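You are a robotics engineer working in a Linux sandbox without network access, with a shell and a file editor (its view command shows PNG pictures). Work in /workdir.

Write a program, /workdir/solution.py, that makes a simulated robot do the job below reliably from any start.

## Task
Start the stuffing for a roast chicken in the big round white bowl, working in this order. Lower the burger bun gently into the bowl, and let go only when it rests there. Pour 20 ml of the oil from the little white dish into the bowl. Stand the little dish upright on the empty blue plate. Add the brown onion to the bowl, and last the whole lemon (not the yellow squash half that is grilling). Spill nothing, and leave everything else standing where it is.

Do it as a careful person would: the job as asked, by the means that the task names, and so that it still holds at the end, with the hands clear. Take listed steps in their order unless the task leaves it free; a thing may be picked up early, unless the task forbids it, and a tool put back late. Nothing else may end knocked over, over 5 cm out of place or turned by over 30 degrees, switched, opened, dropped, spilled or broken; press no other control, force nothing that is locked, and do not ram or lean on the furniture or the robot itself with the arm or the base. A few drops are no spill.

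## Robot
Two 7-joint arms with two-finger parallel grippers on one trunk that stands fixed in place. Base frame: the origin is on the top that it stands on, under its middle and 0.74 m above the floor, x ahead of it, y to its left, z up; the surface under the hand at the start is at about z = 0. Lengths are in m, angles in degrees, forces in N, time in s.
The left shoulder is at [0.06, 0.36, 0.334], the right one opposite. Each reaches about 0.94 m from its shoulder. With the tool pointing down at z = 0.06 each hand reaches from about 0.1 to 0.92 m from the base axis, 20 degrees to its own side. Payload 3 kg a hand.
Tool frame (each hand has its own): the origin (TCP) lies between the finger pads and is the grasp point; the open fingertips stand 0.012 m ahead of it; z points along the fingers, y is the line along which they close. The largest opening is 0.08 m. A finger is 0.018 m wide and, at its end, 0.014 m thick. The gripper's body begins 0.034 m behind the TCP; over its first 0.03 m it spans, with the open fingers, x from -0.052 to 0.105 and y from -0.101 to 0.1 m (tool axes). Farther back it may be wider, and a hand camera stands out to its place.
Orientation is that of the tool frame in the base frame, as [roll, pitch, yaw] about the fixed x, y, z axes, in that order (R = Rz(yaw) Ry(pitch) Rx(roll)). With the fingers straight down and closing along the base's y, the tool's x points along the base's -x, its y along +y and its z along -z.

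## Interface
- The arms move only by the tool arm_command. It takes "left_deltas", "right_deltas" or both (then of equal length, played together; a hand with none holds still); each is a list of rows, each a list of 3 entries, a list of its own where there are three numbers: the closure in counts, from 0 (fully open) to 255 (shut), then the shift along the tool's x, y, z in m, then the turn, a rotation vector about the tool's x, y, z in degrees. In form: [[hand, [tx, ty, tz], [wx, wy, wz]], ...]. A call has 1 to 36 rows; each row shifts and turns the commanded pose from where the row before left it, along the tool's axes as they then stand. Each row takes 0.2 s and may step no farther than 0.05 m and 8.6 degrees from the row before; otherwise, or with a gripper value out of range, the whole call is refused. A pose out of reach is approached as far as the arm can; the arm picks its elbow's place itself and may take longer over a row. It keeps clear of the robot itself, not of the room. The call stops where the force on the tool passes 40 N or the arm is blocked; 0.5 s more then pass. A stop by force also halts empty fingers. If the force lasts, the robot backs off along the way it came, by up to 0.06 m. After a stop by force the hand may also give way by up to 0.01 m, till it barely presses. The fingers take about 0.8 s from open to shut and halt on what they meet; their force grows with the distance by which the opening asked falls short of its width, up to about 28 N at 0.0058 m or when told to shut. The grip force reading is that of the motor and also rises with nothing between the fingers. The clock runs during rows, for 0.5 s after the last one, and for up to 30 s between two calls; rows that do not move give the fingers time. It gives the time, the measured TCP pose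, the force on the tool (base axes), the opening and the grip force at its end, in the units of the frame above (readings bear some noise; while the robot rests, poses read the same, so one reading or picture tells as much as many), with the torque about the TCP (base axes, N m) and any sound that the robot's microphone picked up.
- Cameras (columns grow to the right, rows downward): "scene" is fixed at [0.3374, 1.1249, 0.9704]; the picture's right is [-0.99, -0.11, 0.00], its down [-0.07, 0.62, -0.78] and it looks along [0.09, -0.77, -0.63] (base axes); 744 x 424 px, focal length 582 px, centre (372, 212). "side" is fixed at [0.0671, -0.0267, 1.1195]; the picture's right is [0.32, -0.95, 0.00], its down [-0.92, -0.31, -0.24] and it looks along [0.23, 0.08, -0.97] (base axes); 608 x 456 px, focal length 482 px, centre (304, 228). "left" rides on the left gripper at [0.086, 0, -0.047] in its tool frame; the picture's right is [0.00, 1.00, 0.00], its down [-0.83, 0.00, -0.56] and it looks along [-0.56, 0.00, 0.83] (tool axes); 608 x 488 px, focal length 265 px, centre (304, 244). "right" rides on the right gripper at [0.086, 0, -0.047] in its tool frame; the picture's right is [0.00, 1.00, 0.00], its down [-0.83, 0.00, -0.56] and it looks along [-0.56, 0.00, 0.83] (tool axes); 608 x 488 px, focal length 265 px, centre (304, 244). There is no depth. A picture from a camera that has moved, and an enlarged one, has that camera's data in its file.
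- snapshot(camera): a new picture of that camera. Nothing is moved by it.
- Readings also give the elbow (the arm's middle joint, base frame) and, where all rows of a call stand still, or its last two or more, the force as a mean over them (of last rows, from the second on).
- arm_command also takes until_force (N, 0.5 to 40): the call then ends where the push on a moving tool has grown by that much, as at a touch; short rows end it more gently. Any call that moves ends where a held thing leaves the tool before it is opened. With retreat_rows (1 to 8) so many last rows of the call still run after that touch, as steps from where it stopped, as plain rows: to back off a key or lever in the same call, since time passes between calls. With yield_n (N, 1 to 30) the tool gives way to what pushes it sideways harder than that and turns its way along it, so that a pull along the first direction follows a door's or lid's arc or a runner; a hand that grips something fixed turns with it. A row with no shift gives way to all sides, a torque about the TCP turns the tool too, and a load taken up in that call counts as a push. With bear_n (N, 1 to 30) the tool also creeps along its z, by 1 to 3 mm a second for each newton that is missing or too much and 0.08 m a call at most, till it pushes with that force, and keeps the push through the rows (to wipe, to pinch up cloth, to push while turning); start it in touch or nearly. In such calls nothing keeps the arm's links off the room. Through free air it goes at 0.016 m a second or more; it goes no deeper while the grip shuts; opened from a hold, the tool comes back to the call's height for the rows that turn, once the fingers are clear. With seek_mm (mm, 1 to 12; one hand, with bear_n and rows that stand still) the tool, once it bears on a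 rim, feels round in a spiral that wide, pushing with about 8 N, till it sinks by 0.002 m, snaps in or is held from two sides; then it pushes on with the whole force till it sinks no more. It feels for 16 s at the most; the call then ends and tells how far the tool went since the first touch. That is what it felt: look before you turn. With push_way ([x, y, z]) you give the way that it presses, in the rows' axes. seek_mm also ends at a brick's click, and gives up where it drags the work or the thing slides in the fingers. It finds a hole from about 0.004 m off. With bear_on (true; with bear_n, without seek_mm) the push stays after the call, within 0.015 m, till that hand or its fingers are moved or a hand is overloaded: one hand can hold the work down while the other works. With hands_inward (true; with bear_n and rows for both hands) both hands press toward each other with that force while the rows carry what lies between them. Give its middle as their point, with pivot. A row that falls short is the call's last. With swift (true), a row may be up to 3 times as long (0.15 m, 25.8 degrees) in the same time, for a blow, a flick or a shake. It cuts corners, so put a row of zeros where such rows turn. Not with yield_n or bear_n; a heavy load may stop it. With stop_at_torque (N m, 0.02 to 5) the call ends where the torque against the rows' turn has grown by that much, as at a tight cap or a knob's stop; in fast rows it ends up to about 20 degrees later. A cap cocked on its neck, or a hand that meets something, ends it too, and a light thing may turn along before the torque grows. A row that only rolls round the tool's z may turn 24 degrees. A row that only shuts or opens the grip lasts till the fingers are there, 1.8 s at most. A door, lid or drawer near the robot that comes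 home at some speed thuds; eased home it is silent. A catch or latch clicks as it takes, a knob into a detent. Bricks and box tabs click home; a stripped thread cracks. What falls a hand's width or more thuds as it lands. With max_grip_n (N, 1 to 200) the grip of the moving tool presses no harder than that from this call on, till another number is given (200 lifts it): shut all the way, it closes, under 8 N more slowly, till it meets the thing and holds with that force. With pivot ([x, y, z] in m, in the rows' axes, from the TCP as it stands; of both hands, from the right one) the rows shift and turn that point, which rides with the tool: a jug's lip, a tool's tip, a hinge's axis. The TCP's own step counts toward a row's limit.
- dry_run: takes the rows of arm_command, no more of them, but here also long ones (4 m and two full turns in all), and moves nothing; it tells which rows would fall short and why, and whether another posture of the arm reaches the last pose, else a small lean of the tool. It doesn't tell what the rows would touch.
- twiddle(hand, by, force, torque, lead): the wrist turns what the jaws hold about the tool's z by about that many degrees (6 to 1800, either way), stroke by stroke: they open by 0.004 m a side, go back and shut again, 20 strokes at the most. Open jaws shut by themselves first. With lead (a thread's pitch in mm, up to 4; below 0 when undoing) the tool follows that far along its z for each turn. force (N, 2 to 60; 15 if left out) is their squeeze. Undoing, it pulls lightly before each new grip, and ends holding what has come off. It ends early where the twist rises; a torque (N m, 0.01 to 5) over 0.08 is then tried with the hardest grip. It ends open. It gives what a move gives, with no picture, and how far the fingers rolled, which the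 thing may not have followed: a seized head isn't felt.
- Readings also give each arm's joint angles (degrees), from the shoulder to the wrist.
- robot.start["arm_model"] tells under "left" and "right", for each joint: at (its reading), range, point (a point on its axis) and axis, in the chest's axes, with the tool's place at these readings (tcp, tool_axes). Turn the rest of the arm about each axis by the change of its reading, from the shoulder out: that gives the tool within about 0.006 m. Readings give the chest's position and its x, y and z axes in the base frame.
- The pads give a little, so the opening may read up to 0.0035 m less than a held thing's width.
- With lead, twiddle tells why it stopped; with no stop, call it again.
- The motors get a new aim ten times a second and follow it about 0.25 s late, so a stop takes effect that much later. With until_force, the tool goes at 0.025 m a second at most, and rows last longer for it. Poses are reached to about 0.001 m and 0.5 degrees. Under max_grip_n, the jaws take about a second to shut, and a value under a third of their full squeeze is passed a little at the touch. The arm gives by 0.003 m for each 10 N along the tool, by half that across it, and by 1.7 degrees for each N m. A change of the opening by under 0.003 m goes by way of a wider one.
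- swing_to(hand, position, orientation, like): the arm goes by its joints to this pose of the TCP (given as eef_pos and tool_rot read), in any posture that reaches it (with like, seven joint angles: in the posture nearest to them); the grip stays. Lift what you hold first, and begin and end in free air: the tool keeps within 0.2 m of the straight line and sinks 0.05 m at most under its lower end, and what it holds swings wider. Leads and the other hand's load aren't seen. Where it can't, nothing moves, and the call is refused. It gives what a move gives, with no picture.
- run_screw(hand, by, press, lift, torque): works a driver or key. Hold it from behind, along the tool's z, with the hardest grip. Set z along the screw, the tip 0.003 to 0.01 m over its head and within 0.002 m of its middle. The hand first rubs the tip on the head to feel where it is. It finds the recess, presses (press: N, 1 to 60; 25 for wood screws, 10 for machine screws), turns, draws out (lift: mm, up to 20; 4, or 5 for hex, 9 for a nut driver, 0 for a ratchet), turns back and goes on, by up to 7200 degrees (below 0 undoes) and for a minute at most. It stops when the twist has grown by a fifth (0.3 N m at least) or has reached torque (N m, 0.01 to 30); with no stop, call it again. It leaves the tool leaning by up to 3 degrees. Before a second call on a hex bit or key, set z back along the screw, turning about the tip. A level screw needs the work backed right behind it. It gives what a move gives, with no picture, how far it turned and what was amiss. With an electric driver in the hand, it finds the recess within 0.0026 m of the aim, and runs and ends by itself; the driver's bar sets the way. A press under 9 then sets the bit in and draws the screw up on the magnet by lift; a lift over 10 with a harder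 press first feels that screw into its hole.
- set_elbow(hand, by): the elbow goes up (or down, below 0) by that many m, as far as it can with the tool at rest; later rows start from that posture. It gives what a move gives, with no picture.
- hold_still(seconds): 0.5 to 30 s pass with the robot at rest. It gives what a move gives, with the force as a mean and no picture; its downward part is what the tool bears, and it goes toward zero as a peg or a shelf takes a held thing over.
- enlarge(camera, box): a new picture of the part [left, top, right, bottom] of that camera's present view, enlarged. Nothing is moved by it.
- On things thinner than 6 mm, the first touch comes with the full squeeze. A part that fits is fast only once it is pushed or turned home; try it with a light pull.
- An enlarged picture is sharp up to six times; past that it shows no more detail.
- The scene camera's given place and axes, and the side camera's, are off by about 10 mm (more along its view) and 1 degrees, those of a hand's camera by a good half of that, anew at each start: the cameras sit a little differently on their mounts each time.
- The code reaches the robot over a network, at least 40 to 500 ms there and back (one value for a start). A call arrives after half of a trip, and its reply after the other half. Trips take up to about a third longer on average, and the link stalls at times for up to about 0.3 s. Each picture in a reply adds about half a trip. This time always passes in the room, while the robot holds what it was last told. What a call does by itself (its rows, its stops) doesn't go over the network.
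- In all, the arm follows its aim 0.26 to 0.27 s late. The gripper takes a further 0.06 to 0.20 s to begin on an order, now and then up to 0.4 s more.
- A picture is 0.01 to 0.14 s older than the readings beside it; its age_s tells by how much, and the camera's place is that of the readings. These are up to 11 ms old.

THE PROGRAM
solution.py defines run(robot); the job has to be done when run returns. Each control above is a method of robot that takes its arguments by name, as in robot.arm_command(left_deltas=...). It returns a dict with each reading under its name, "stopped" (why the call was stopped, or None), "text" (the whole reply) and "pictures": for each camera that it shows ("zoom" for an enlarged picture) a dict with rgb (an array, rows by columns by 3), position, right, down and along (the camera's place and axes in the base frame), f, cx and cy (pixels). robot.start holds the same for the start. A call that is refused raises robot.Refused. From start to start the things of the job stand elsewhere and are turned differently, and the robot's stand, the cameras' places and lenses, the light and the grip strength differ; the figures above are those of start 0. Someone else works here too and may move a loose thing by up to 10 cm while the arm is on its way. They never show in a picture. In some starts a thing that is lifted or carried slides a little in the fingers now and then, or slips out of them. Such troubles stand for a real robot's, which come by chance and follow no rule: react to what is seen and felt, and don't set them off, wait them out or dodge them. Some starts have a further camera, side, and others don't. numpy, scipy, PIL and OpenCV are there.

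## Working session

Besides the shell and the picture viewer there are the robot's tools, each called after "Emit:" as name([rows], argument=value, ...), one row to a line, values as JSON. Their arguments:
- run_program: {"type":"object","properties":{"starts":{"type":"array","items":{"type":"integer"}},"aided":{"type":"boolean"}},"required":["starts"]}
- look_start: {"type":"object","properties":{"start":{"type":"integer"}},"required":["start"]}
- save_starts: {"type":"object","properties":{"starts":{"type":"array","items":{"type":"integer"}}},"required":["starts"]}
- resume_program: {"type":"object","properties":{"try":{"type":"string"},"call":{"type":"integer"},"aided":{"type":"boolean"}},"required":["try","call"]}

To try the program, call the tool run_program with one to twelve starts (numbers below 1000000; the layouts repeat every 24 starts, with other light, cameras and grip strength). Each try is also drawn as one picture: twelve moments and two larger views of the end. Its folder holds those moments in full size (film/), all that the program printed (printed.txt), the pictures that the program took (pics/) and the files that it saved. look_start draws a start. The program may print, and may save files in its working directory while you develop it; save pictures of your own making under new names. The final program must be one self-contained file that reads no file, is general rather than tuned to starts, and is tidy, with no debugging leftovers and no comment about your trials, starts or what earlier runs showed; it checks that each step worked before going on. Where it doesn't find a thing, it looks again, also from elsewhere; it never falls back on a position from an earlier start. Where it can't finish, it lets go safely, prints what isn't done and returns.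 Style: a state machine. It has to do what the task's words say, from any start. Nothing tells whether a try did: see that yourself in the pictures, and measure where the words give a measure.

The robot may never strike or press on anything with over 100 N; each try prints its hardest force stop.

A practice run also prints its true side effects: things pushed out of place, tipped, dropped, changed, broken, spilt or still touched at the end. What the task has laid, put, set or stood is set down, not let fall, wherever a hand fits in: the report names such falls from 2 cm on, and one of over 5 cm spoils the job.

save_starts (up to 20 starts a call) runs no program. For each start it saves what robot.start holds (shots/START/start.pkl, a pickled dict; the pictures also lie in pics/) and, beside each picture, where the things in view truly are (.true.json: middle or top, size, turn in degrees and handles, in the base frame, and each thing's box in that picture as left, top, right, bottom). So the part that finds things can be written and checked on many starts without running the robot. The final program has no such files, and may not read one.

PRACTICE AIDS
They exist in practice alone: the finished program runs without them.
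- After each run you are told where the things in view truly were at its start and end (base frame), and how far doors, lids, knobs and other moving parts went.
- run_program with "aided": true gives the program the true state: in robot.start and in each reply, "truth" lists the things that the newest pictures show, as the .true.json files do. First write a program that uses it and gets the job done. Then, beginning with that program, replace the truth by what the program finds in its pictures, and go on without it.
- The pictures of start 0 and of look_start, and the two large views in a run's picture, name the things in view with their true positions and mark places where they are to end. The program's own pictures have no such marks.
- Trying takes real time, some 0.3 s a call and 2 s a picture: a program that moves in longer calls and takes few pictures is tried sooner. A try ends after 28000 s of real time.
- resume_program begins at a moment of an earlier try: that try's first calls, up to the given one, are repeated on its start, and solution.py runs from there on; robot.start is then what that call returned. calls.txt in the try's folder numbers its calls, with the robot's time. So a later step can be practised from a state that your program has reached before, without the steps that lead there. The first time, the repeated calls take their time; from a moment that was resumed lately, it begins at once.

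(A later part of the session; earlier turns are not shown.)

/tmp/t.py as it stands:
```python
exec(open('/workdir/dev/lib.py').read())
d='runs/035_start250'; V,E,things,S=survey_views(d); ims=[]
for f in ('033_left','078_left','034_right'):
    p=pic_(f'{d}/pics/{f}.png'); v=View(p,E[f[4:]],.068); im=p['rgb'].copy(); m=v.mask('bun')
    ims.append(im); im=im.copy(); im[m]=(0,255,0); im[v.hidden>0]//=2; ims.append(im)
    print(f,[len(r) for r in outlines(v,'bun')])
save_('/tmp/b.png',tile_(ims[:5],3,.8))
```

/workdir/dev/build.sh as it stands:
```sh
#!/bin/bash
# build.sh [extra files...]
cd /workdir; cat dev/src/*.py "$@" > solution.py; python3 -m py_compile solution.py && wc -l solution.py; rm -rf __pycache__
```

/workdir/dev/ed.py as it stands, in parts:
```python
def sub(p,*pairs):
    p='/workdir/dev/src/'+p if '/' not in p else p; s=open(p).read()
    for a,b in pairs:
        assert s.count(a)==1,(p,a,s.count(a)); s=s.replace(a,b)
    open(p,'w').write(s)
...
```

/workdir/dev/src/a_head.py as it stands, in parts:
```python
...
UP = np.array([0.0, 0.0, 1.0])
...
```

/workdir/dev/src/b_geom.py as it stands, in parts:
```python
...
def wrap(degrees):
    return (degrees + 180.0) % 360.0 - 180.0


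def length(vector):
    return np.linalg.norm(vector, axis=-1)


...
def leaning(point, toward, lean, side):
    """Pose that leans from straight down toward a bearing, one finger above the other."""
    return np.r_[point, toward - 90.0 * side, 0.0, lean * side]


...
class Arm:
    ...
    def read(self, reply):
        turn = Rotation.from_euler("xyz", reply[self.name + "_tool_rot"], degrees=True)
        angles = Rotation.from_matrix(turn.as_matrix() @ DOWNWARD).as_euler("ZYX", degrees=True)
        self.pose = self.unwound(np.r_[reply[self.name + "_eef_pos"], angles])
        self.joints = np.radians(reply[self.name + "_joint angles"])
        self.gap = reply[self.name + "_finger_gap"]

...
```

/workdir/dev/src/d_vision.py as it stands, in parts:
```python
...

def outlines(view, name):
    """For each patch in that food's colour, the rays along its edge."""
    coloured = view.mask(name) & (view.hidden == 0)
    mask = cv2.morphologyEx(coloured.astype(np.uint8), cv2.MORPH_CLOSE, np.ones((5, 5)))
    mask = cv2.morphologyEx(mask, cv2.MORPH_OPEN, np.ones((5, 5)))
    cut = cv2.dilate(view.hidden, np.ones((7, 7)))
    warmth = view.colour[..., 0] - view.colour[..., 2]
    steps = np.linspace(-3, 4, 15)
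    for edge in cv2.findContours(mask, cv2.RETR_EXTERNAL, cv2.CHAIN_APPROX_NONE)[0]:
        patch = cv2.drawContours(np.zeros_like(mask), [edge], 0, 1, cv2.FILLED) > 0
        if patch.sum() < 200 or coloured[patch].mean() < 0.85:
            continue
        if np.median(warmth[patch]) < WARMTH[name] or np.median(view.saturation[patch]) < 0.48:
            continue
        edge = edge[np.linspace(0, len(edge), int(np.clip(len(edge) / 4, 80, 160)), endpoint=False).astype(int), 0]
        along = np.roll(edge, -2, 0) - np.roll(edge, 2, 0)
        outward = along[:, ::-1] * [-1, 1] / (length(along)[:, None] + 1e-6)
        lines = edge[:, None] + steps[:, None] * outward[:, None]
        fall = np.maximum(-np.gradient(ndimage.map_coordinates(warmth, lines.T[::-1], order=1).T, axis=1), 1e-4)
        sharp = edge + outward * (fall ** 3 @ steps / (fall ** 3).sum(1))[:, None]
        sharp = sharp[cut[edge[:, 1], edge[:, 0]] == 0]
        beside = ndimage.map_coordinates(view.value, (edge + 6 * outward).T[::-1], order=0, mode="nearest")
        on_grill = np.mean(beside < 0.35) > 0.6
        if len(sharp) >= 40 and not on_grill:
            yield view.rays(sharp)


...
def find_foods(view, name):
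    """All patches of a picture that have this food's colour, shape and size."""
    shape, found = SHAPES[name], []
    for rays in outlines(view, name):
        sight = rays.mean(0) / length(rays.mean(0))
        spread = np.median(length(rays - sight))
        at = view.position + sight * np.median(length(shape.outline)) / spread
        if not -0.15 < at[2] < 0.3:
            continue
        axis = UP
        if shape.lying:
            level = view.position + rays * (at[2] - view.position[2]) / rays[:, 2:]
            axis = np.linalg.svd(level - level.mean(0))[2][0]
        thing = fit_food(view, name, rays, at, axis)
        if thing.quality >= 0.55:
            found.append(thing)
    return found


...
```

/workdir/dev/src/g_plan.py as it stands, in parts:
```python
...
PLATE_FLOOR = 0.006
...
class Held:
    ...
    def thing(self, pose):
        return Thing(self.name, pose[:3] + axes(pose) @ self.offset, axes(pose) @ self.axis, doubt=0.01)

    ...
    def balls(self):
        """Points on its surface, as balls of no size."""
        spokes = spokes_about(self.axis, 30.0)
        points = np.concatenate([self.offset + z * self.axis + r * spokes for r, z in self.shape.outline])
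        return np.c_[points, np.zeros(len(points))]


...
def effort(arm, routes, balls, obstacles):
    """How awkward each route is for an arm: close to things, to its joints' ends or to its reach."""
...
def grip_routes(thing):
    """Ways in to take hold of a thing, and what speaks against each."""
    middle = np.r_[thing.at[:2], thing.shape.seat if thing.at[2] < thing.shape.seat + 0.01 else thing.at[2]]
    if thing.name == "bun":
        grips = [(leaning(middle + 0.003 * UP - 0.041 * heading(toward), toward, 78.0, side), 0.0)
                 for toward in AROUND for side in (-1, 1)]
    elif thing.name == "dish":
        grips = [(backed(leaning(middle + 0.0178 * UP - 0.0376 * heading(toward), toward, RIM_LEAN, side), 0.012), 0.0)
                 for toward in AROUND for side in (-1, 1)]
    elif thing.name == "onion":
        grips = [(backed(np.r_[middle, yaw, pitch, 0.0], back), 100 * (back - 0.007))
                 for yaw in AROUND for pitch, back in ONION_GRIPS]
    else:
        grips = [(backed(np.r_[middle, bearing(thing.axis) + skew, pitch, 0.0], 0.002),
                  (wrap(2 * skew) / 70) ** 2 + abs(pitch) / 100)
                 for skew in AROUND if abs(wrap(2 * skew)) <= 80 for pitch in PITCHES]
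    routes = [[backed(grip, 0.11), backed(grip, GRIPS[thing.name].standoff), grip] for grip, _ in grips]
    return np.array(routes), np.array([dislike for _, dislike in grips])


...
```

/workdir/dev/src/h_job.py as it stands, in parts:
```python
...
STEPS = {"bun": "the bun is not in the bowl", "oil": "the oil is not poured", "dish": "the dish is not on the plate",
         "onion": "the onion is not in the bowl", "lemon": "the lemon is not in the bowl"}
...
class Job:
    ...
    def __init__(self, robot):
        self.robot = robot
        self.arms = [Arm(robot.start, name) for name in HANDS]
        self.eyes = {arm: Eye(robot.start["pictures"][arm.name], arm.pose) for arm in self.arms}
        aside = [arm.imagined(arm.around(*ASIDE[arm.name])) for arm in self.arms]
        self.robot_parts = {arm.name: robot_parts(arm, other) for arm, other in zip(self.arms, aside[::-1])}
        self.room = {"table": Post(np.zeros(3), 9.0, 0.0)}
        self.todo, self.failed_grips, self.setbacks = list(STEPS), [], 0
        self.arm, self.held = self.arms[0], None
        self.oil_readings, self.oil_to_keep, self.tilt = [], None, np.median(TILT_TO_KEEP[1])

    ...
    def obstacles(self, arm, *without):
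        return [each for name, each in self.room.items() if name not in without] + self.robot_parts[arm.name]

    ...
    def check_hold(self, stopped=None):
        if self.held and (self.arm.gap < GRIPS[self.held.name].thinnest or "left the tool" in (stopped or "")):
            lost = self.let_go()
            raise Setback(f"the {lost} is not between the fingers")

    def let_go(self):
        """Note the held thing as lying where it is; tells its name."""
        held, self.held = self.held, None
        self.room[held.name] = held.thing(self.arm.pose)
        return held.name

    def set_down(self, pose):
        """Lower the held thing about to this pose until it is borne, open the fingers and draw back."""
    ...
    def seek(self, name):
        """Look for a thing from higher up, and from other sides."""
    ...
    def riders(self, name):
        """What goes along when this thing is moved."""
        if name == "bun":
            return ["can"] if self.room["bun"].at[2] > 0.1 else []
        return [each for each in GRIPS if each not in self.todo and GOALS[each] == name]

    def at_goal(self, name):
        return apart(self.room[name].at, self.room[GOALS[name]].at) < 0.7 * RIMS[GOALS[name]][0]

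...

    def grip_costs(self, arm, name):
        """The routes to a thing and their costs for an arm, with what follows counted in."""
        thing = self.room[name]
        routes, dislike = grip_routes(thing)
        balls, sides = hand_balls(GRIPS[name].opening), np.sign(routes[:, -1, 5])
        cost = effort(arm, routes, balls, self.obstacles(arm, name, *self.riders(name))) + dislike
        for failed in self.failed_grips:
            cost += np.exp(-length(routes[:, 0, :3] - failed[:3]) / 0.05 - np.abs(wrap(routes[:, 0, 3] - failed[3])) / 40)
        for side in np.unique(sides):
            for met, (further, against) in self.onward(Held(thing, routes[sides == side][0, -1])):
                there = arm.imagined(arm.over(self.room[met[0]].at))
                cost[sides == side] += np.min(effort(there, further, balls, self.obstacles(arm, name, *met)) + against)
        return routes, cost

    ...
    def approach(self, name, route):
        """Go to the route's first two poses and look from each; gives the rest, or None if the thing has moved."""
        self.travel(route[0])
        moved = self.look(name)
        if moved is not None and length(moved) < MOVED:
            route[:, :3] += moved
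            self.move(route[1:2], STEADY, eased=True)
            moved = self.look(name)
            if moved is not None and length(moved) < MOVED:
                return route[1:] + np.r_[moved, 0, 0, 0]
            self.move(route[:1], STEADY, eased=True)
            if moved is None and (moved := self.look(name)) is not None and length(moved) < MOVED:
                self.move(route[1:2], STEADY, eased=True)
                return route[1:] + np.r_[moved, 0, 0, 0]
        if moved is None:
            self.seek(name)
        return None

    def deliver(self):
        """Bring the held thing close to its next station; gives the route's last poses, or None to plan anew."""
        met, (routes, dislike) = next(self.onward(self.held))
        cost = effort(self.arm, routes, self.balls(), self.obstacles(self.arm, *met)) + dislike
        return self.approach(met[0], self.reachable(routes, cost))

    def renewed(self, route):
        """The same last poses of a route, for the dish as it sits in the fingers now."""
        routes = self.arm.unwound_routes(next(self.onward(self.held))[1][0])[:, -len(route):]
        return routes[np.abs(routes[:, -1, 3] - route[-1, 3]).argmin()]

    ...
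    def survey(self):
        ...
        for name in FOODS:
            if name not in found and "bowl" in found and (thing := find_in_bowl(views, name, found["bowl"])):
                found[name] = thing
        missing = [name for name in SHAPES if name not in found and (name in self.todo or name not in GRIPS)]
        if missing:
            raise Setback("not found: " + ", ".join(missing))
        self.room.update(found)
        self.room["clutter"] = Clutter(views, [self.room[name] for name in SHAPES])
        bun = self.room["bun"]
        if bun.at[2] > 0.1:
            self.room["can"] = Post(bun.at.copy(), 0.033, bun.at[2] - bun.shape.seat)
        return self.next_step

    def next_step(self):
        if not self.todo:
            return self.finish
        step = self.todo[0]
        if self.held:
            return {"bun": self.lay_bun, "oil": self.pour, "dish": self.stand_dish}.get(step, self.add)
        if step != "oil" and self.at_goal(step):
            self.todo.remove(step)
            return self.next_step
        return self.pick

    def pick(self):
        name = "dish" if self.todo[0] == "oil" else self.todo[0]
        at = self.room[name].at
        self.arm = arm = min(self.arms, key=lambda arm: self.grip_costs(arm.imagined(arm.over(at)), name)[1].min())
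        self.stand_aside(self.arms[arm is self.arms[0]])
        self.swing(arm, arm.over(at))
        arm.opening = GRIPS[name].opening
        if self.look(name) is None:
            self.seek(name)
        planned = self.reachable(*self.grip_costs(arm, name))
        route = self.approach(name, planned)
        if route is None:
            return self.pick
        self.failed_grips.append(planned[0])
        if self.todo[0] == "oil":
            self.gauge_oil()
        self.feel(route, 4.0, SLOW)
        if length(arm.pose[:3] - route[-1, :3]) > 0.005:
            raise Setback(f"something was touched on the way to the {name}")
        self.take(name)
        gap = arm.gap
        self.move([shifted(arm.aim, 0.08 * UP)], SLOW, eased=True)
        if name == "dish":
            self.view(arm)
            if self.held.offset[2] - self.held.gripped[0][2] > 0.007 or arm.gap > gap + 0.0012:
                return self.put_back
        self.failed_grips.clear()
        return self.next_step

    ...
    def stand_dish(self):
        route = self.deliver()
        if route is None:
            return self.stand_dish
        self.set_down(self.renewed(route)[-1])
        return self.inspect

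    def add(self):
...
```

View /tmp/b.png

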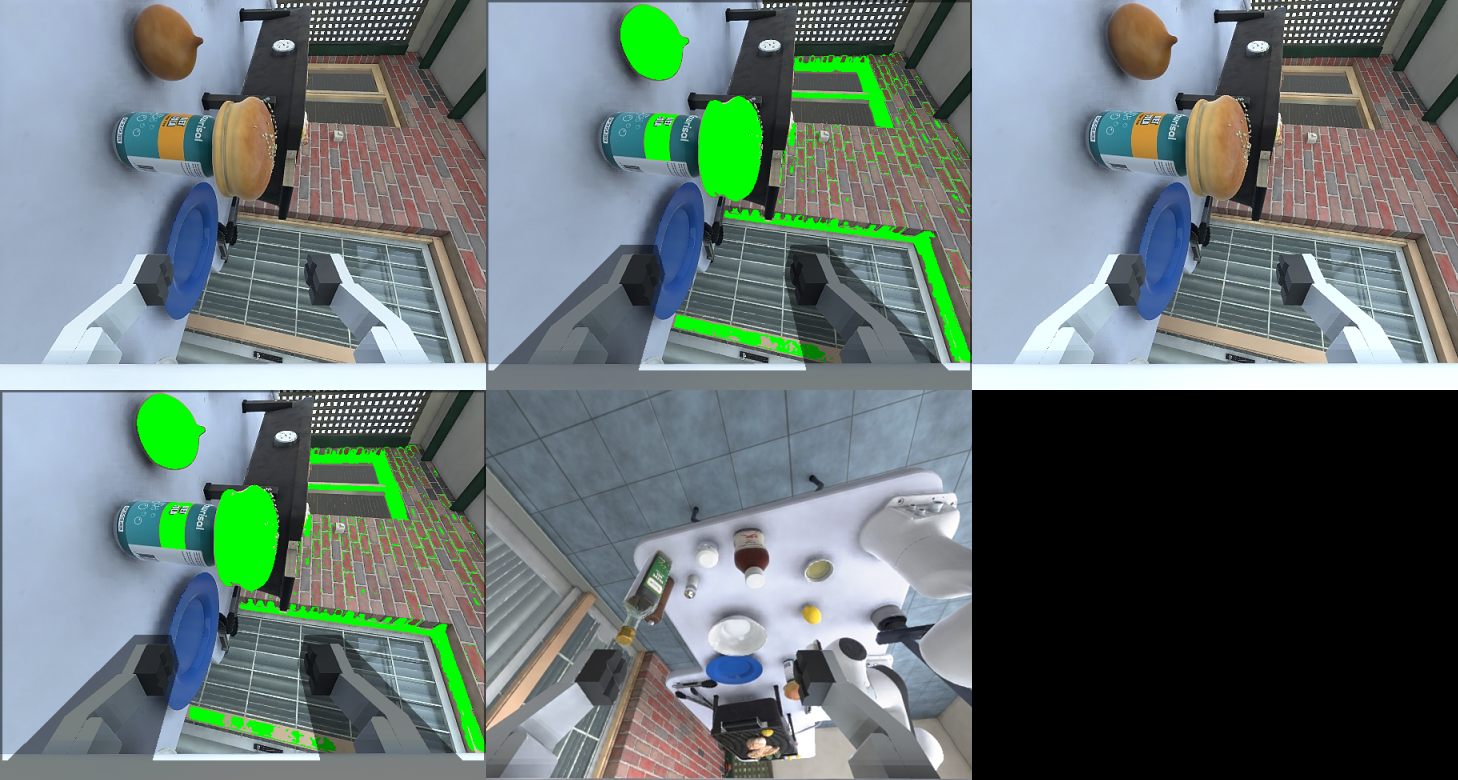

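```bash
cd /workdir && python3 - <<'E'
exec(open('/workdir/dev/ed.py').read())
sub('d_vision.py',
('''def outlines(view, name):
    """For each patch in that food's colour, the rays along its edge."""''','''def outlines(view, name, off_grill=False):
    """For each patch in that food's colour, the rays along its edge; off_grill leaves out those on a dark ground."""'''),
('''        on_grill = np.mean(beside < 0.35) > 0.6
        if len(sharp) >= 40 and not on_grill:''','''        if len(sharp) >= 40 and not (off_grill and np.mean(beside < 0.35) > 0.6):'''),
('    for rays in outlines(view, name):\n','    for rays in outlines(view, name, off_grill=True):\n'))
sub('g_plan.py',('leaning(middle + 0.0178 * UP','leaning(thing.at + 0.0178 * UP'))
sub('h_job.py',
('''        self.todo, self.failed_grips, self.setbacks = list(STEPS), [], 0
''','''        self.todo, self.setbacks, self.dish_fell = list(STEPS), 0, False
        self.shunned = []            # the poses from which a look or a grip has just failed
'''),
('''            lost = self.let_go()
''','''            lost = self.let_go()
            self.dish_fell = lost == "dish"
'''),
('''        cost = effort(arm, routes, balls, self.obstacles(arm, name, *self.riders(name))) + dislike
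        for failed in self.failed_grips:
            cost += np.exp(-length(routes[:, 0, :3] - failed[:3]) / 0.05 - np.abs(wrap(routes[:, 0, 3] - failed[3])) / 40)
''','''        cost = self.costs(arm, routes, balls, name, *self.riders(name)) + dislike
'''),
('np.min(effort(there, further, balls, self.obstacles(arm, name, *met)) + against)','np.min(self.costs(there, further, balls, name, *met) + against)'),
('cost = effort(self.arm, routes, self.balls(), self.obstacles(self.arm, *met)) + dislike','cost = self.costs(self.arm, routes, self.balls(), *met) + dislike'),
('''    def grip_costs(self, arm, name):''','''    def costs(self, arm, routes, balls, *met):
        cost = effort(arm, routes, balls, self.obstacles(arm, *met))
        for off in (routes[:, 0] - pose for pose in self.shunned):
            cost += np.exp(-length(off[:, :3]) / 0.05 - np.abs(wrap(off[:, 3])) / 40)
        return cost

    def grip_costs(self, arm, name):'''),
('''        if moved is None:
            self.seek(name)
        return None
''','''        if moved is None:
            self.shunned.append(route[0])
            self.seek(name)
        return None
'''),
('        self.failed_grips.append(planned[0])\n','        self.shunned.append(planned[0])\n'),
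('        self.failed_grips.clear()\n','        self.shunned.clear()\n'),
('''        bun = self.room["bun"]
''','''        self.room["dish"].at[2] = PLATE_FLOOR * self.at_goal("dish")
        bun = self.room["bun"]
'''),
('        if step != "oil" and self.at_goal(step):','        if step != "oil" and self.at_goal(step) and not self.dish_fell:'),
('''        self.set_down(self.renewed(route)[-1])
''','''        self.set_down(self.renewed(route)[-1])
        self.dish_fell = False
'''))
E
python3 /tmp/t.py; dev/build.sh dev/dbg.py; grep -n "" runs/035_start225/calls.txt | sed -n '85,100p' | cut -c1-100
```

```text
033_left [80, 84, 80]
078_left [80, 84, 76]
034_right [46]
1439 solution.py
85:85 182.3 s dry_run
86:86 189.5 s arm_command
87:87 190.7 s hold_still
88:88 190.9 s snapshot
89:89 192.8 s arm_command
90:90 194.0 s hold_still
91:91 195.5 s arm_command
92:92 199.0 s arm_command
93:93 201.0 s arm_command
94:94 203.8 s swing_to
95:95 208.1 s swing_to
96:96 211.7 s swing_to
97:97 213.4 s arm_command
98:98 214.7 s arm_command
99:99 215.0 s snapshot
100:100 215.4 s snapshot
```

Emit:
run_program(starts=[225], aided=true)

```text
start 225: the program ran to its end; ended at 424 s after 205 calls; force stops 0; side effects: spilled 7 ml or g; something was spilt; picture: runs/037_start225/film.png
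truly, at the start (base frame, m): burger bun middle [0.37, 0.228, 0.138]; white vegetable bowl middle [0.667, -0.127, 0.033], turned 77.0 degrees; white oil dish middle [0.453, -0.092, 0.015], turned 133.0 degrees; blue meat plate middle [0.63, 0.21, 0.013], turned -90.0 degrees; onion middle [0.316, 0.357, 0.039], turned -98.0 degrees; lemon middle [0.258, 0.105, 0.029]; yellow squash half middle [0.537, 0.48, 0.209], turned -90.0 degrees; thick chicken breast middle [0.608, 0.585, 0.216]; drink can middle [0.37, 0.23, 0.058], turned -90.0 degrees; lid middle [0.7, -0.43, 0.282], turned -70.0 degrees; cast iron grate middle [0.615, 0.682, 0.193], turned -85.0 degrees; barbecue sauce bottle flip lid middle [0.43, -0.44, 0.2], turned to -0.0 degrees (shut 0.0, open 150.0); salt shaker middle [0.63, -0.34, 0.044], turned -90.0 degrees; pepper mill middle [0.72, -0.35, 0.09], turned -90.0 degrees; chicken strip middle [0.598, 0.708, 0.206]; olive oil bottle middle [0.7, -0.43, 0.144], turned -70.0 degrees
truly, at the end (base frame, m): burger bun middle [0.64, -0.139, 0.034]; white vegetable bowl middle [0.667, -0.127, 0.033], turned 77.0 degrees; white oil dish middle [0.634, 0.21, 0.021], turned 136.0 degrees; blue meat plate middle [0.63, 0.21, 0.013], turned -90.0 degrees; onion middle [0.716, -0.113, 0.058], turned -13.0 degrees; lemon middle [0.656, -0.067, 0.062]; yellow squash half middle [0.537, 0.48, 0.209], turned -90.0 degrees; thick chicken breast middle [0.608, 0.585, 0.216]; barbecue sauce bottle flip lid middle [0.43, -0.44, 0.2], turned to -0.0 degrees (shut 0.0, open 150.0); chicken strip middle [0.598, 0.708, 0.206]; cast iron grate middle [0.615, 0.682, 0.193], turned -85.0 degrees; lid middle [0.7, -0.43, 0.282], turned -70.0 degrees; flat chicken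 breast middle [0.616, 0.791, 0.21]; gas grill middle [0.615, 0.682, 0.103], turned -85.0 degrees; courgette piece middle [0.533, 0.861, 0.21], turned -96.0 degrees
truly, parts that move: barbecue sauce bottle flip lid turns from 0 (shut) to 150 (open) degrees: -0 at the start, -0 to -0 on the way, -0 at the end; dial turns from 0 (shut) to 355 (open) degrees: 0 at the start, 0 to 0 on the way, 0 at the end
The job is done. setbacks 1
```

```bash
cd /workdir; ls; ls dev dev/src; wc -l dev/src/*; ls runs | tail -15; cat runs/037_start225/log.txt | tail -80
```

```text
dev
pics
runs
shots
solution.py
start0
dev:
base.py
build.sh
common.py
dbg.py
det.pkl
dishpics.py
e_oil_old.py
ed.py
exp_bun.py
exp_dish.py
exp_dish2.py
exp_dish3.py
exp_dish4.py
exp_dish5.py
exp_dish6.py
exp_dish7.py
exp_pour.py
exp_pour2.py
exp_yield.py
f1.txt
f2.txt
fake.py
hist.py
kin.py
lib.py
mount.pkl
oilcases.py
probe_survey.py
sheet_scene0.png
sheet_scene1.png
sheet_side0.png
sheet_side1.png
slides.py
src
src_bak_ctx4
t1.py
t2.py
t3.py
t4.py
t5.py
t6.py
t7.py
t8.py
t_oil.py
t_oil2.py
t_oil3.py
t_oil4.py
tile.py
v.png
v1.png
world_25.pkl
world_26.pkl
world_28.pkl
world_31.pkl
world_32.pkl
world_33.pkl
world_36.pkl
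world_37.pkl
world_40.pkl
world_41.pkl
world_49.pkl
world_55.pkl
world_57.pkl
world_63.pkl
world_65.pkl

dev/src:
a_head.py
b_geom.py
c_shapes.py
d_vision.py
e_mount.py
e_oil.py
f_room.py
g_plan.py
h_job.py
   21 dev/src/a_head.py
  161 dev/src/b_geom.py
   72 dev/src/c_shapes.py
  261 dev/src/d_vision.py
   57 dev/src/e_mount.py
   63 dev/src/e_oil.py
   71 dev/src/f_room.py
  174 dev/src/g_plan.py
  478 dev/src/h_job.py
 1358 total
034_start20
034_start22
034_start23
035_start100
035_start125
035_start150
035_start175
035_start200
035_start225
035_start250
035_start275
036_start100
036_start19
036_start22
037_start225
    #147 303s arm_ l (302,435,115) gap 79.6/0.0 F[0.5, -1.4, 0.7] J(-18,-8,-19,169,46,51,24)  
    #148 305s hold l (302,435,115) gap 79.6/0.0 F[0.01, 0.24, -0.04] J(-18,-8,-19,169,46,51,24)  
   look onion #149 at(316,357,28) q1.00 err(0,0,2) 
    #150 307s arm_ l (309,397,71) gap 79.6/0.0 F[-0.6, 0.2, 0.0] J(-12,2,-14,168,65,46,13)  
    #151 308s hold l (309,397,71) gap 79.6/0.2 F[0.07, -0.28, 0.11] J(-12,2,-14,168,65,46,13)  
   look onion #152 at(316,358,28) q1.00 err(0,1,2) 
    #153 312s arm_ l (315,362,32) gap 79.6/0.1 F[-0.5, -0.5, -0.6] J(-8,13,-9,165,81,44,3)  
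    #154 314s arm_ l (315,362,33) gap 71.3/15.1 F[0.07, 0.19, 0.14] J(-8,13,-9,165,81,44,3)  
    #155 316s hold l (315,362,33) gap 71.3/15.1 F[-0.11, -0.12, 0.24] J(-8,13,-9,165,81,44,3)  
    #156 319s arm_ l (315,362,112) gap 71.3/14.6 F[1.1, 0.1, -1.5] J(-10,-11,-10,173,62,46,25)  
      truth onion (316,357,39)->(316,357,118)  inhand(8,0,-1)
== add #156 t=319 todo=['onion']
   plan left best 0.59 took 0.59 end (712,-109,58) (-180,20,0)
    #158 329s arm_ l (510,255,349) gap 70.7/13.1 F[0.2, -0.1, -2.5] J(-29,9,43,106,0,102,10)  
      truth onion (316,357,118)->(502,257,353) tilt 8 inhand(9,1,1)
    #159 337s arm_ l (712,-107,349) gap 70.7/13.0 F[-0.2, 0.6, -1.4] J(8,55,62,57,-63,78,-121)  
      truth onion (502,257,353)->(721,-108,351) tilt 22 inhand(9,1,1)
    #160 340s arm_ l (711,-110,199) gap 70.7/12.8 F[-0.8, 0.9, -2.0] J(5,62,56,68,-69,64,-114)  
      truth onion (721,-108,351)->(720,-110,201) tilt 22 inhand(9,0,1)
    #161 341s hold l (712,-110,199) gap 70.7/13.1 F[-0.18, -0.09, -1.67] J(5,62,56,68,-69,64,-114)  
   look bowl #162 at(666,-127,0) q0.78 err(-1,0,0) 
    #163 344s arm_ l (712,-108,93) gap 70.7/13.1 F[-0.1, -0.5, -1.7] J(7,71,52,67,-74,57,-111)  
      truth onion (720,-110,201)->(720,-109,95) tilt 22 inhand(8,1,1)
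    #164 345s hold l (712,-108,93) gap 70.7/12.8 F[-0.05, 0.15, -1.45] J(7,71,52,67,-74,57,-111)  
   look bowl #165 at(667,-127,0) q0.80 err(0,0,0) 
    #166 347s arm_ l (713,-110,71) gap 70.7/12.5 F[-0.2, 0.1, -2.1] J(8,73,50,65,-75,56,-111)  
      truth onion (720,-109,95)->(721,-111,73) tilt 22 inhand(8,1,1)
    #167 350s arm_ l (713,-110,63) gap 70.7/12.8 F[0.5, -0.6, -1.1] J(9,74,50,64,-75,55,-111) STOP stopped in row 8 (left hand): the force on the tool changed by as much as was asked; the commanded pose now lies on the row's line, as far along as the tool got 
      truth onion (721,-111,73)->(722,-111,65) tilt 22 inhand(9,1,1)
    #168 351s arm_ l (713,-110,63) gap 80.1/0.0 F[-0.15, 0.03, -0.24] J(9,74,49,64,-75,55,-111)  
      TRUTH onion (722,-111,65)->(717,-111,59) tilt 21 
    #169 353s arm_ l (700,-110,99) gap 80.1/0.1 F[0.0, -0.4, 0.6] J(7,68,51,70,-74,57,-109)  
    #170 355s arm_ l (700,-110,188) gap 80.1/0.1 F[0.4, -0.1, -0.1] J(4,62,56,72,-70,63,-112)  
== inspect #170 t=355 todo=['onion']
    #171 356s hold l (700,-111,188) gap 80.1/0.0 F[0.23, -0.1, -0.12] J(5,62,56,71,-70,63,-112)  
   look onion #172 at(712,-112,53) q0.75 err(-5,0,8) 
== pick #172 t=356 todo=['lemon']
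    #173 361s arm_ l (560,-6,463) gap 80.1/0.0 F[0.4, 0.5, -0.4] J(-25,36,86,84,-36,92,-122)  
    #174 365s swin l (501,521,500) gap 80.1/0.0 F[0.3, 1.1, 0.6] J(-20,-15,-1,110,4,86,-107)  
    #175 369s swin r (297,85,460) gap 18.6/0.0 F[-0.5, 1.2, 0.6] J(61,4,1,93,0,104,0)  
    #176 370s hold r (297,85,460) gap 18.6/0.1 F[0.18, 0.12, 0.0] J(61,4,1,93,0,104,0)  
   look lemon #177 at(258,104,29) q1.00 err(0,-1,0) 
   plan right best 0.29 took 0.29 end (258,104,31) (123,0,0)
    #179 376s arm_ r (257,104,141) gap 80.1/0.1 F[-0.4, 0.2, 0.1] J(61,11,6,137,-2,32,-55)  
    #180 378s hold r (257,104,141) gap 80.1/0.0 F[0.07, -0.19, -0.11] J(61,11,6,137,-2,32,-55)  
   look lemon #181 at(258,104,30) q1.00 err(0,-1,1) 
    #182 380s arm_ r (259,104,83) gap 80.1/0.0 F[-0.6, 0.1, 0.8] J(63,19,4,136,-3,24,-55)  
    #183 382s hold r (259,104,83) gap 80.1/0.1 F[0.27, 0.05, 0.06] J(63,19,4,136,-3,24,-55)  
   look lemon #184 at(259,104,31) q1.00 err(1,-1,2) 
    #185 385s arm_ r (258,105,32) gap 80.1/0.1 F[-0.2, 0.3, 0.1] J(63,27,3,134,-4,19,-53)  
    #186 387s arm_ r (258,105,32) gap 54.3/13.7 F[-0.08, 0.05, 0.24] J(63,27,3,134,-4,19,-53)  
    #187 390s hold r (258,105,32) gap 54.2/13.2 F[0.09, -0.13, 0.27] J(63,27,3,134,-4,19,-53)  
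    #188 393s arm_ r (258,106,113) gap 54.0/12.9 F[-0.3, 0.0, -1.2] J(61,15,5,136,-3,29,-54)  
      truth lemon (258,105,29)->(258,106,109)  inhand(0,0,4)
== add #188 t=393 todo=['lemon']
   plan right best 0.03 took 0.03 end (655,-63,70) (120,0,0)
    #190 401s arm_ r (655,-63,200) gap 54.0/13.1 F[-0.5, -0.7, -0.2] J(34,28,-9,100,5,52,-97)  
      truth lemon (258,106,109)->(655,-63,197)  inhand(0,0,3)
    #191 402s hold r (655,-63,201) gap 54.0/13.5 F[0.07, 0.32, -1.0] J(34,28,-9,100,5,52,-97)  
   look bowl #192 at(666,-127,0) q0.89 err(-1,0,0) 
    #193 405s arm_ r (654,-62,104) gap 54.0/13.1 F[0.1, -0.3, -1.7] J(32,37,-7,100,6,43,-97)  
      truth lemon (655,-63,197)->(654,-62,101)  inhand(0,0,3)
    #194 406s hold r (654,-62,104) gap 54.0/13.5 F[-0.01, 0.09, -1.01] J(32,37,-6,100,6,43,-97)  
   look bowl #196 at(666,-127,0) q0.64 err(-1,0,0) 
    #197 409s arm_ r (655,-64,83) gap 54.0/13.1 F[0.2, -0.1, -2.0] J(34,40,-8,100,8,41,-98)  
      truth lemon (654,-62,101)->(655,-64,79)  inhand(0,0,4)
    #198 411s arm_ r (656,-64,74) gap 54.5/13.5 F[-0.7, -2.1, 0.0] J(34,41,-8,100,8,40,-98) STOP stopped in row 10 (right hand): the force on the tool changed by as much as was asked; the commanded pose now lies on the row's line, as far along as the tool got 
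      truth lemon (655,-64,79)->(656,-64,70)  inhand(0,0,4)
    #199 413s arm_ r (656,-64,74) gap 70.2/0.0 F[0.02, -0.29, -0.11] J(34,40,-8,100,8,40,-98)  
      TRUTH bun (642,-137,34)->(640,-139,34)  
      TRUTH lemon (656,-64,70)->(656,-67,62)  
    #200 415s arm_ r (655,-63,114) gap 70.2/0.0 F[-0.6, 0.7, -0.1] J(34,36,-8,100,6,44,-98)  
    #201 416s arm_ r (655,-63,204) gap 70.2/0.0 F[0.4, 0.6, 0.2] J(34,28,-8,99,4,53,-96)  
== inspect #201 t=416 todo=['lemon']
    #202 418s hold r (656,-63,204) gap 70.2/0.1 F[0.05, -0.05, 0.09] J(34,28,-8,99,4,53,-96)  
   look lemon #203 at(657,-70,70) q1.00 err(1,-3,8) 
== finish #203 t=418 todo=[]
    #204 420s arm_ r (613,-85,462) gap 70.2/0.0 F[0.4, 0.4, 0.9] J(32,11,-7,86,1,84,-94)  
    #205 424s swin r (444,-630,500) gap 70.2/0.1 F[-0.3, -0.8, 0.4] J(-37,-15,0,110,5,87,-113)  
The job is done.
```

```bash
cd /workdir; cat dev/build.sh; cat dev/src/a_head.py dev/src/b_geom.py dev/src/c_shapes.py
```

```text
#!/bin/bash
# build.sh [extra files...]
cd /workdir; cat dev/src/*.py "$@" > solution.py; python3 -m py_compile solution.py && wc -l solution.py; rm -rf __pycache__
"""Start the stuffing: bun into the bowl, 20 ml of oil, dish onto the plate, then onion and lemon.

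A pose is [x, y, z, yaw, pitch, roll] of the tool; with all three angles zero the fingers point
straight down and close along the base's y. Lengths are in m, angles in degrees.
"""
import copy
import itertools
from collections import namedtuple

import cv2
import numpy as np
from scipy import ndimage
from scipy.optimize import least_squares
from scipy.spatial.transform import Rotation

HANDS = ("left", "right")
UP = np.array([0.0, 0.0, 1.0])
DOWNWARD = np.diag([-1.0, 1.0, -1.0])
WIDEST = 0.08                   # the open gripper
HIGH = 0.46                     # a hand at this height is clear of everything on the table


# ---------------------------------------------------------------- geometry

def heading(degrees):
    """Level unit vector(s) at these angles from the base's x."""
    angle = np.radians(degrees)
    return np.stack([np.cos(angle), np.sin(angle), np.zeros_like(angle)], -1)


def bearing(vector):
    return np.degrees(np.arctan2(vector[..., 1], vector[..., 0]))


def wrap(degrees):
    return (degrees + 180.0) % 360.0 - 180.0


def length(vector):
    return np.linalg.norm(vector, axis=-1)


def apart(a, b):
    """Distance seen from above."""
    return length(np.asarray(a)[..., :2] - np.asarray(b)[..., :2])


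def axes(pose):
    """The tool's axes, as the columns of a matrix, for one pose or many."""
    angles = np.reshape(pose[..., 3:], (-1, 3))
    turn = Rotation.from_euler("ZYX", angles, degrees=True).as_matrix()
    return (turn @ DOWNWARD).reshape(pose.shape[:-1] + (3, 3))


def leaning(point, toward, lean, side):
    """Pose that leans from straight down toward a bearing, one finger above the other."""
    return np.r_[point, toward - 90.0 * side, 0.0, lean * side]


def shifted(pose, by):
    return np.r_[pose[:3] + by, pose[3:]]


def at_height(pose, z):
    return np.r_[pose[:2], z, pose[3:]]


def backed(pose, by):
    return shifted(pose, -by * axes(pose)[:, 2])


class Arm:
    """One arm: its kinematics, its latest readings and what it was last told."""

    def __init__(self, start, name):
        model, chest = start["arm_model"][name], np.array(start["chest position"])
        self.name = name
        self.rest = np.radians(model["at"])
        self.low, self.high = np.radians(model["range"]).T
        self.pivots = np.array(model["point"]) + chest
        self.hinges = np.array(model["axis"]) / length(np.array(model["axis"]))[:, None]
        self.rest_tcp = np.array(model["tcp"]) + chest
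        self.rest_axes = np.array(model["tool_axes"]).T
        self.shoulder = self.pivots[0]
        self.inward = -np.sign(self.shoulder[1])
        self.opening = WIDEST
        self.read(start)
        self.aim = self.pose

    def read(self, reply):
        turn = Rotation.from_euler("xyz", reply[self.name + "_tool_rot"], degrees=True)
        angles = Rotation.from_matrix(turn.as_matrix() @ DOWNWARD).as_euler("ZYX", degrees=True)
        self.pose = self.unwound(np.r_[reply[self.name + "_eef_pos"], angles])
        self.joints = np.radians(reply[self.name + "_joint angles"])
        self.gap = reply[self.name + "_finger_gap"]

    def unwound(self, pose):
        """The same pose(s), with the yaw counted within the turn that the wrist can make."""
        pose = np.array(pose, float)
        middle = bearing(pose[..., :3] - self.shoulder) + 45.0 * self.inward
        pose[..., 3] = middle + wrap(pose[..., 3] - middle)
        return pose

    def unwound_routes(self, routes):
        """The same routes, each with all its yaws moved by the whole turns that unwind its last pose."""
        routes = np.array(routes, float)
        routes[..., 3] += (self.unwound(routes) - routes)[..., -1:, 3]
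        return routes

    def around(self, swing, radius, z, twist=0.0, pitch=0.0):
        """Pose given about the shoulder; swing and twist count toward the other arm."""
        point = self.shoulder + radius * heading(swing * self.inward)
        return np.r_[point[:2], z, (swing + twist) * self.inward, pitch, 0.0]

    def over(self, point, pitch=20.0):
        """A high pose, well within reach, whose camera looks down on a point."""
        swing = np.clip(bearing(point - self.shoulder) * self.inward, -45.0, 62.0)
        return self.around(swing, np.clip(apart(point, self.shoulder), 0.4, 0.62), HIGH, pitch=pitch)

    def imagined(self, pose):
        """This arm as it would stand at a pose, with its elbow up."""
        arm, swing = copy.copy(self), bearing(pose[:3] - self.shoulder) * self.inward
        plain = np.radians([[swing, 0.0, 0.0, 105.0, 0.0, 70.0, swing - pose[3] * self.inward]])
        arm.aim, arm.joints = pose, self.follow(plain, pose[None], 10)[0][0]
        return arm

    def between(self, a, b, shares):
        """Poses on the way from a to b, which curves round the shoulder as the arm does."""
        a, b, shares = a[..., None, :], b[..., None, :], np.asarray(shares)[:, None]
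        way = a + shares * (b - a)
        from_a, from_b = a[..., :3] - self.shoulder, b[..., :3] - self.shoulder
        swing = bearing(from_a) + shares[:, 0] * (bearing(from_b) - bearing(from_a))
        radius = length(from_a[..., :2]) + shares[:, 0] * (length(from_b[..., :2]) - length(from_a[..., :2]))
        way[..., :2] = (self.shoulder + radius[..., None] * heading(swing))[..., :2]
        return way

    def forward(self, joints):
        """TCP, tool axes, joint points and joint axes for each row of joint angles."""
        turn, shift = np.tile(np.eye(3), (len(joints), 1, 1)), np.zeros((len(joints), 3))
        points, hinges = [], []
        for k, (pivot, hinge) in enumerate(zip(self.pivots, self.hinges)):
            points.append(turn @ pivot + shift)
            hinges.append(turn @ hinge)
            turn = turn @ Rotation.from_rotvec(np.outer(joints[:, k] - self.rest[k], hinge)).as_matrix()
            shift = points[-1] - turn @ pivot
        return turn @ self.rest_tcp + shift, turn @ self.rest_axes, np.stack(points, 1), np.stack(hinges, 1)

    def follow(self, joints, poses, rounds=4):
        """Joint angles that reach the poses from the given ones, and by how much they miss."""
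        wanted = axes(poses)
        middle, half = (self.low + self.high) / 2, (self.high - self.low) / 2
        for k in range(rounds + 1):
            tcp, tool, points, hinges = self.forward(joints)
            twist = Rotation.from_matrix(wanted @ tool.transpose(0, 2, 1)).as_rotvec()
            error = np.concatenate([poses[:, :3] - tcp, 0.3 * twist], 1)
            if k == rounds:
                return joints, length(error), points
            effect = np.concatenate([np.cross(hinges, tcp[:, None] - points), 0.3 * hinges], 2)
            ease = -0.1 * ((joints - middle) / half) ** 5 * (k < rounds - 2)
            left = error - np.einsum("nji,nj->ni", effect, ease)
            gain = np.linalg.solve(effect.transpose(0, 2, 1) @ effect + 2e-4 * np.eye(6), left[..., None])
            step = ease + (effect @ gain)[..., 0]
            step *= np.minimum(1.0, 0.35 / (np.abs(step).max(1, keepdims=True) + 1e-9))
            joints = np.clip(joints + step, self.low, self.high)

    def rows(self, start, poses, opening, stride, twist, eased=False):
        """Rows for arm_command that lead from start through the poses."""
        closure = int(round(255 * (1 - np.clip(opening / WIDEST, 0, 1))))
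        way = start[None]
        for pose in poses:
            fine = self.between(way[-1], pose, np.linspace(0, 1, 21))
            turns = Rotation.from_matrix(axes(fine))
            need = 20 * max(length(np.diff(fine[:, :3], axis=0)).max() / stride,
                            np.degrees((turns[:-1].inv() * turns[1:]).magnitude()).max() / twist)
            speeds = np.ones(int(need) + 1)
            if eased:
                speeds = np.r_[0.2, 0.5, 0.8, speeds[3:], 0.8, 0.5, 0.2]
            way = np.r_[way, self.between(way[-1], pose, np.cumsum(speeds) / speeds.sum())]
        turns = Rotation.from_matrix(axes(way))
        shifts = turns[:-1].inv().apply(np.diff(way[:, :3], axis=0))
        twists = (turns[:-1].inv() * turns[1:]).as_rotvec(degrees=True)
        return [[closure, s.tolist(), t.tolist()] for s, t in zip(shifts, twists)]


# ---------------------------------------------------------------- the things

class Shape:
    """A solid of revolution, from its outline as (radius, height) in mm."""

    SPAN, GRAIN = 0.2, 0.001

    def __init__(self, outline, lying=False):
        self.outline = np.array(outline) / 1000.0
        self.lying = lying
        self.radius = self.outline[:, 0].max()
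        self.seat = self.radius if lying else -self.outline[:, 1].min()
        grid = np.stack(np.meshgrid(np.arange(0, self.SPAN, self.GRAIN),
                                    np.arange(-self.SPAN, self.SPAN, self.GRAIN), indexing="ij"), -1)
        self.table, inside = np.full(grid.shape[:2], np.inf), np.zeros(grid.shape[:2], bool)
        for a, b in zip(self.outline[:-1], self.outline[1:]):
            share = np.clip((grid - a) @ (b - a) / ((b - a) @ (b - a)), 0, 1)
            self.table = np.minimum(self.table, length(grid - a - share[..., None] * (b - a)))
            if a[1] != b[1]:
                crossing = a[0] + (grid[..., 1] - a[1]) * (b[0] - a[0]) / (b[1] - a[1])
                inside ^= ((a[1] > grid[..., 1]) != (b[1] > grid[..., 1])) & (grid[..., 0] < crossing)
        self.table[inside] *= -1

    def distance(self, offsets, axis):
        """Signed distance from the surface, for points given from the shape's origin."""
        height = (offsets * axis).sum(-1)
        radius = np.sqrt(np.maximum((offsets * offsets).sum(-1) - height ** 2, 0))
        cells = np.stack([radius, height + self.SPAN]) / self.GRAIN
        return ndimage.map_coordinates(self.table, cells, order=1, mode="nearest")


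SHAPES = {
    "bun": Shape([(0, -27), (38, -27), (47, -21), (50, -10), (52, 1), (49, 11), (39, 21), (22, 28), (0, 30)]),
    "onion": Shape([(0, -26), (19, -24), (29, -18), (35, -9), (36.5, 0), (35, 11), (29, 23), (17, 33), (7, 40), (0, 51)]),
    "lemon": Shape([(0, -42), (11, -36), (20, -27), (26, -15), (29, 0), (26, 15), (20, 27), (11, 36), (0, 42)], True),
    "bowl": Shape([(0, 0), (55, 0), (76, 15), (86, 26), (93, 38), (109, 66), (104, 66), (88, 40), (81, 29),
                   (72, 19), (58, 11), (45, 7), (0, 7)]),
    "dish": Shape([(0, 0), (24, 0), (32, 7), (37, 12), (41, 22), (42, 30), (0, 30)]),
    "plate": Shape([(0, 0), (75, 0), (134, 20), (134, 25), (95, 20), (70, 9), (0, 9)]),
}
HUES = {"bun": (14, 42, 0.36), "onion": (14, 38, 0.42), "lemon": (39, 64, 0.5),
        "plate": (200, 235, 0.38), "dish": (40, 75, 0.19)}       # lowest and highest hue, least saturation
WARMTH = {"bun": 0.35, "onion": 0.25, "lemon": 0.55}              # least red over blue, as a share of white
RIMS = {"bowl": (0.1065, 0.065), "dish": (0.0405, 0.030), "plate": (0.134, 0.024)}     # radius, height
FOODS = ("bun", "onion", "lemon")
GOALS = {"bun": "bowl", "dish": "plate", "onion": "bowl", "lemon": "bowl"}


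class Thing:
    """One of the job's things at a place: the middle of a food, the foot of a vessel."""

    def __init__(self, name, at, axis=UP, quality=1.0, doubt=0.002):
        self.name, self.shape = name, SHAPES[name]
        self.at, self.axis, self.quality = np.array(at, float), np.array(axis, float), quality
        self.spread = doubt ** 2 * np.eye(3)

    def distance(self, points):
        return self.shape.distance(points - self.at, self.axis)

    def take_in(self, seen, camera):
        """Bring the place up to date with a sighting, which is unsure of a food's distance; tells the change."""
        sight, change = seen.at - camera, seen.at - self.at
        noise = (0.0005 + 0.005 * length(sight)) ** 2 * np.eye(3) + (self.name in FOODS) * np.outer(sight, sight) / 30 ** 2
        spread = self.spread + 0.0015 ** 2 * np.eye(3)
        if change @ np.linalg.solve(spread + noise, change) > 12:
            spread = np.diag([0.05, 0.05, 0.015]) ** 2
        gain = spread @ np.linalg.inv(spread + noise)
        self.at, self.spread = self.at + gain @ change, spread - gain @ spread
        self.axis, self.quality = seen.axis, seen.quality
        return gain @ change
```

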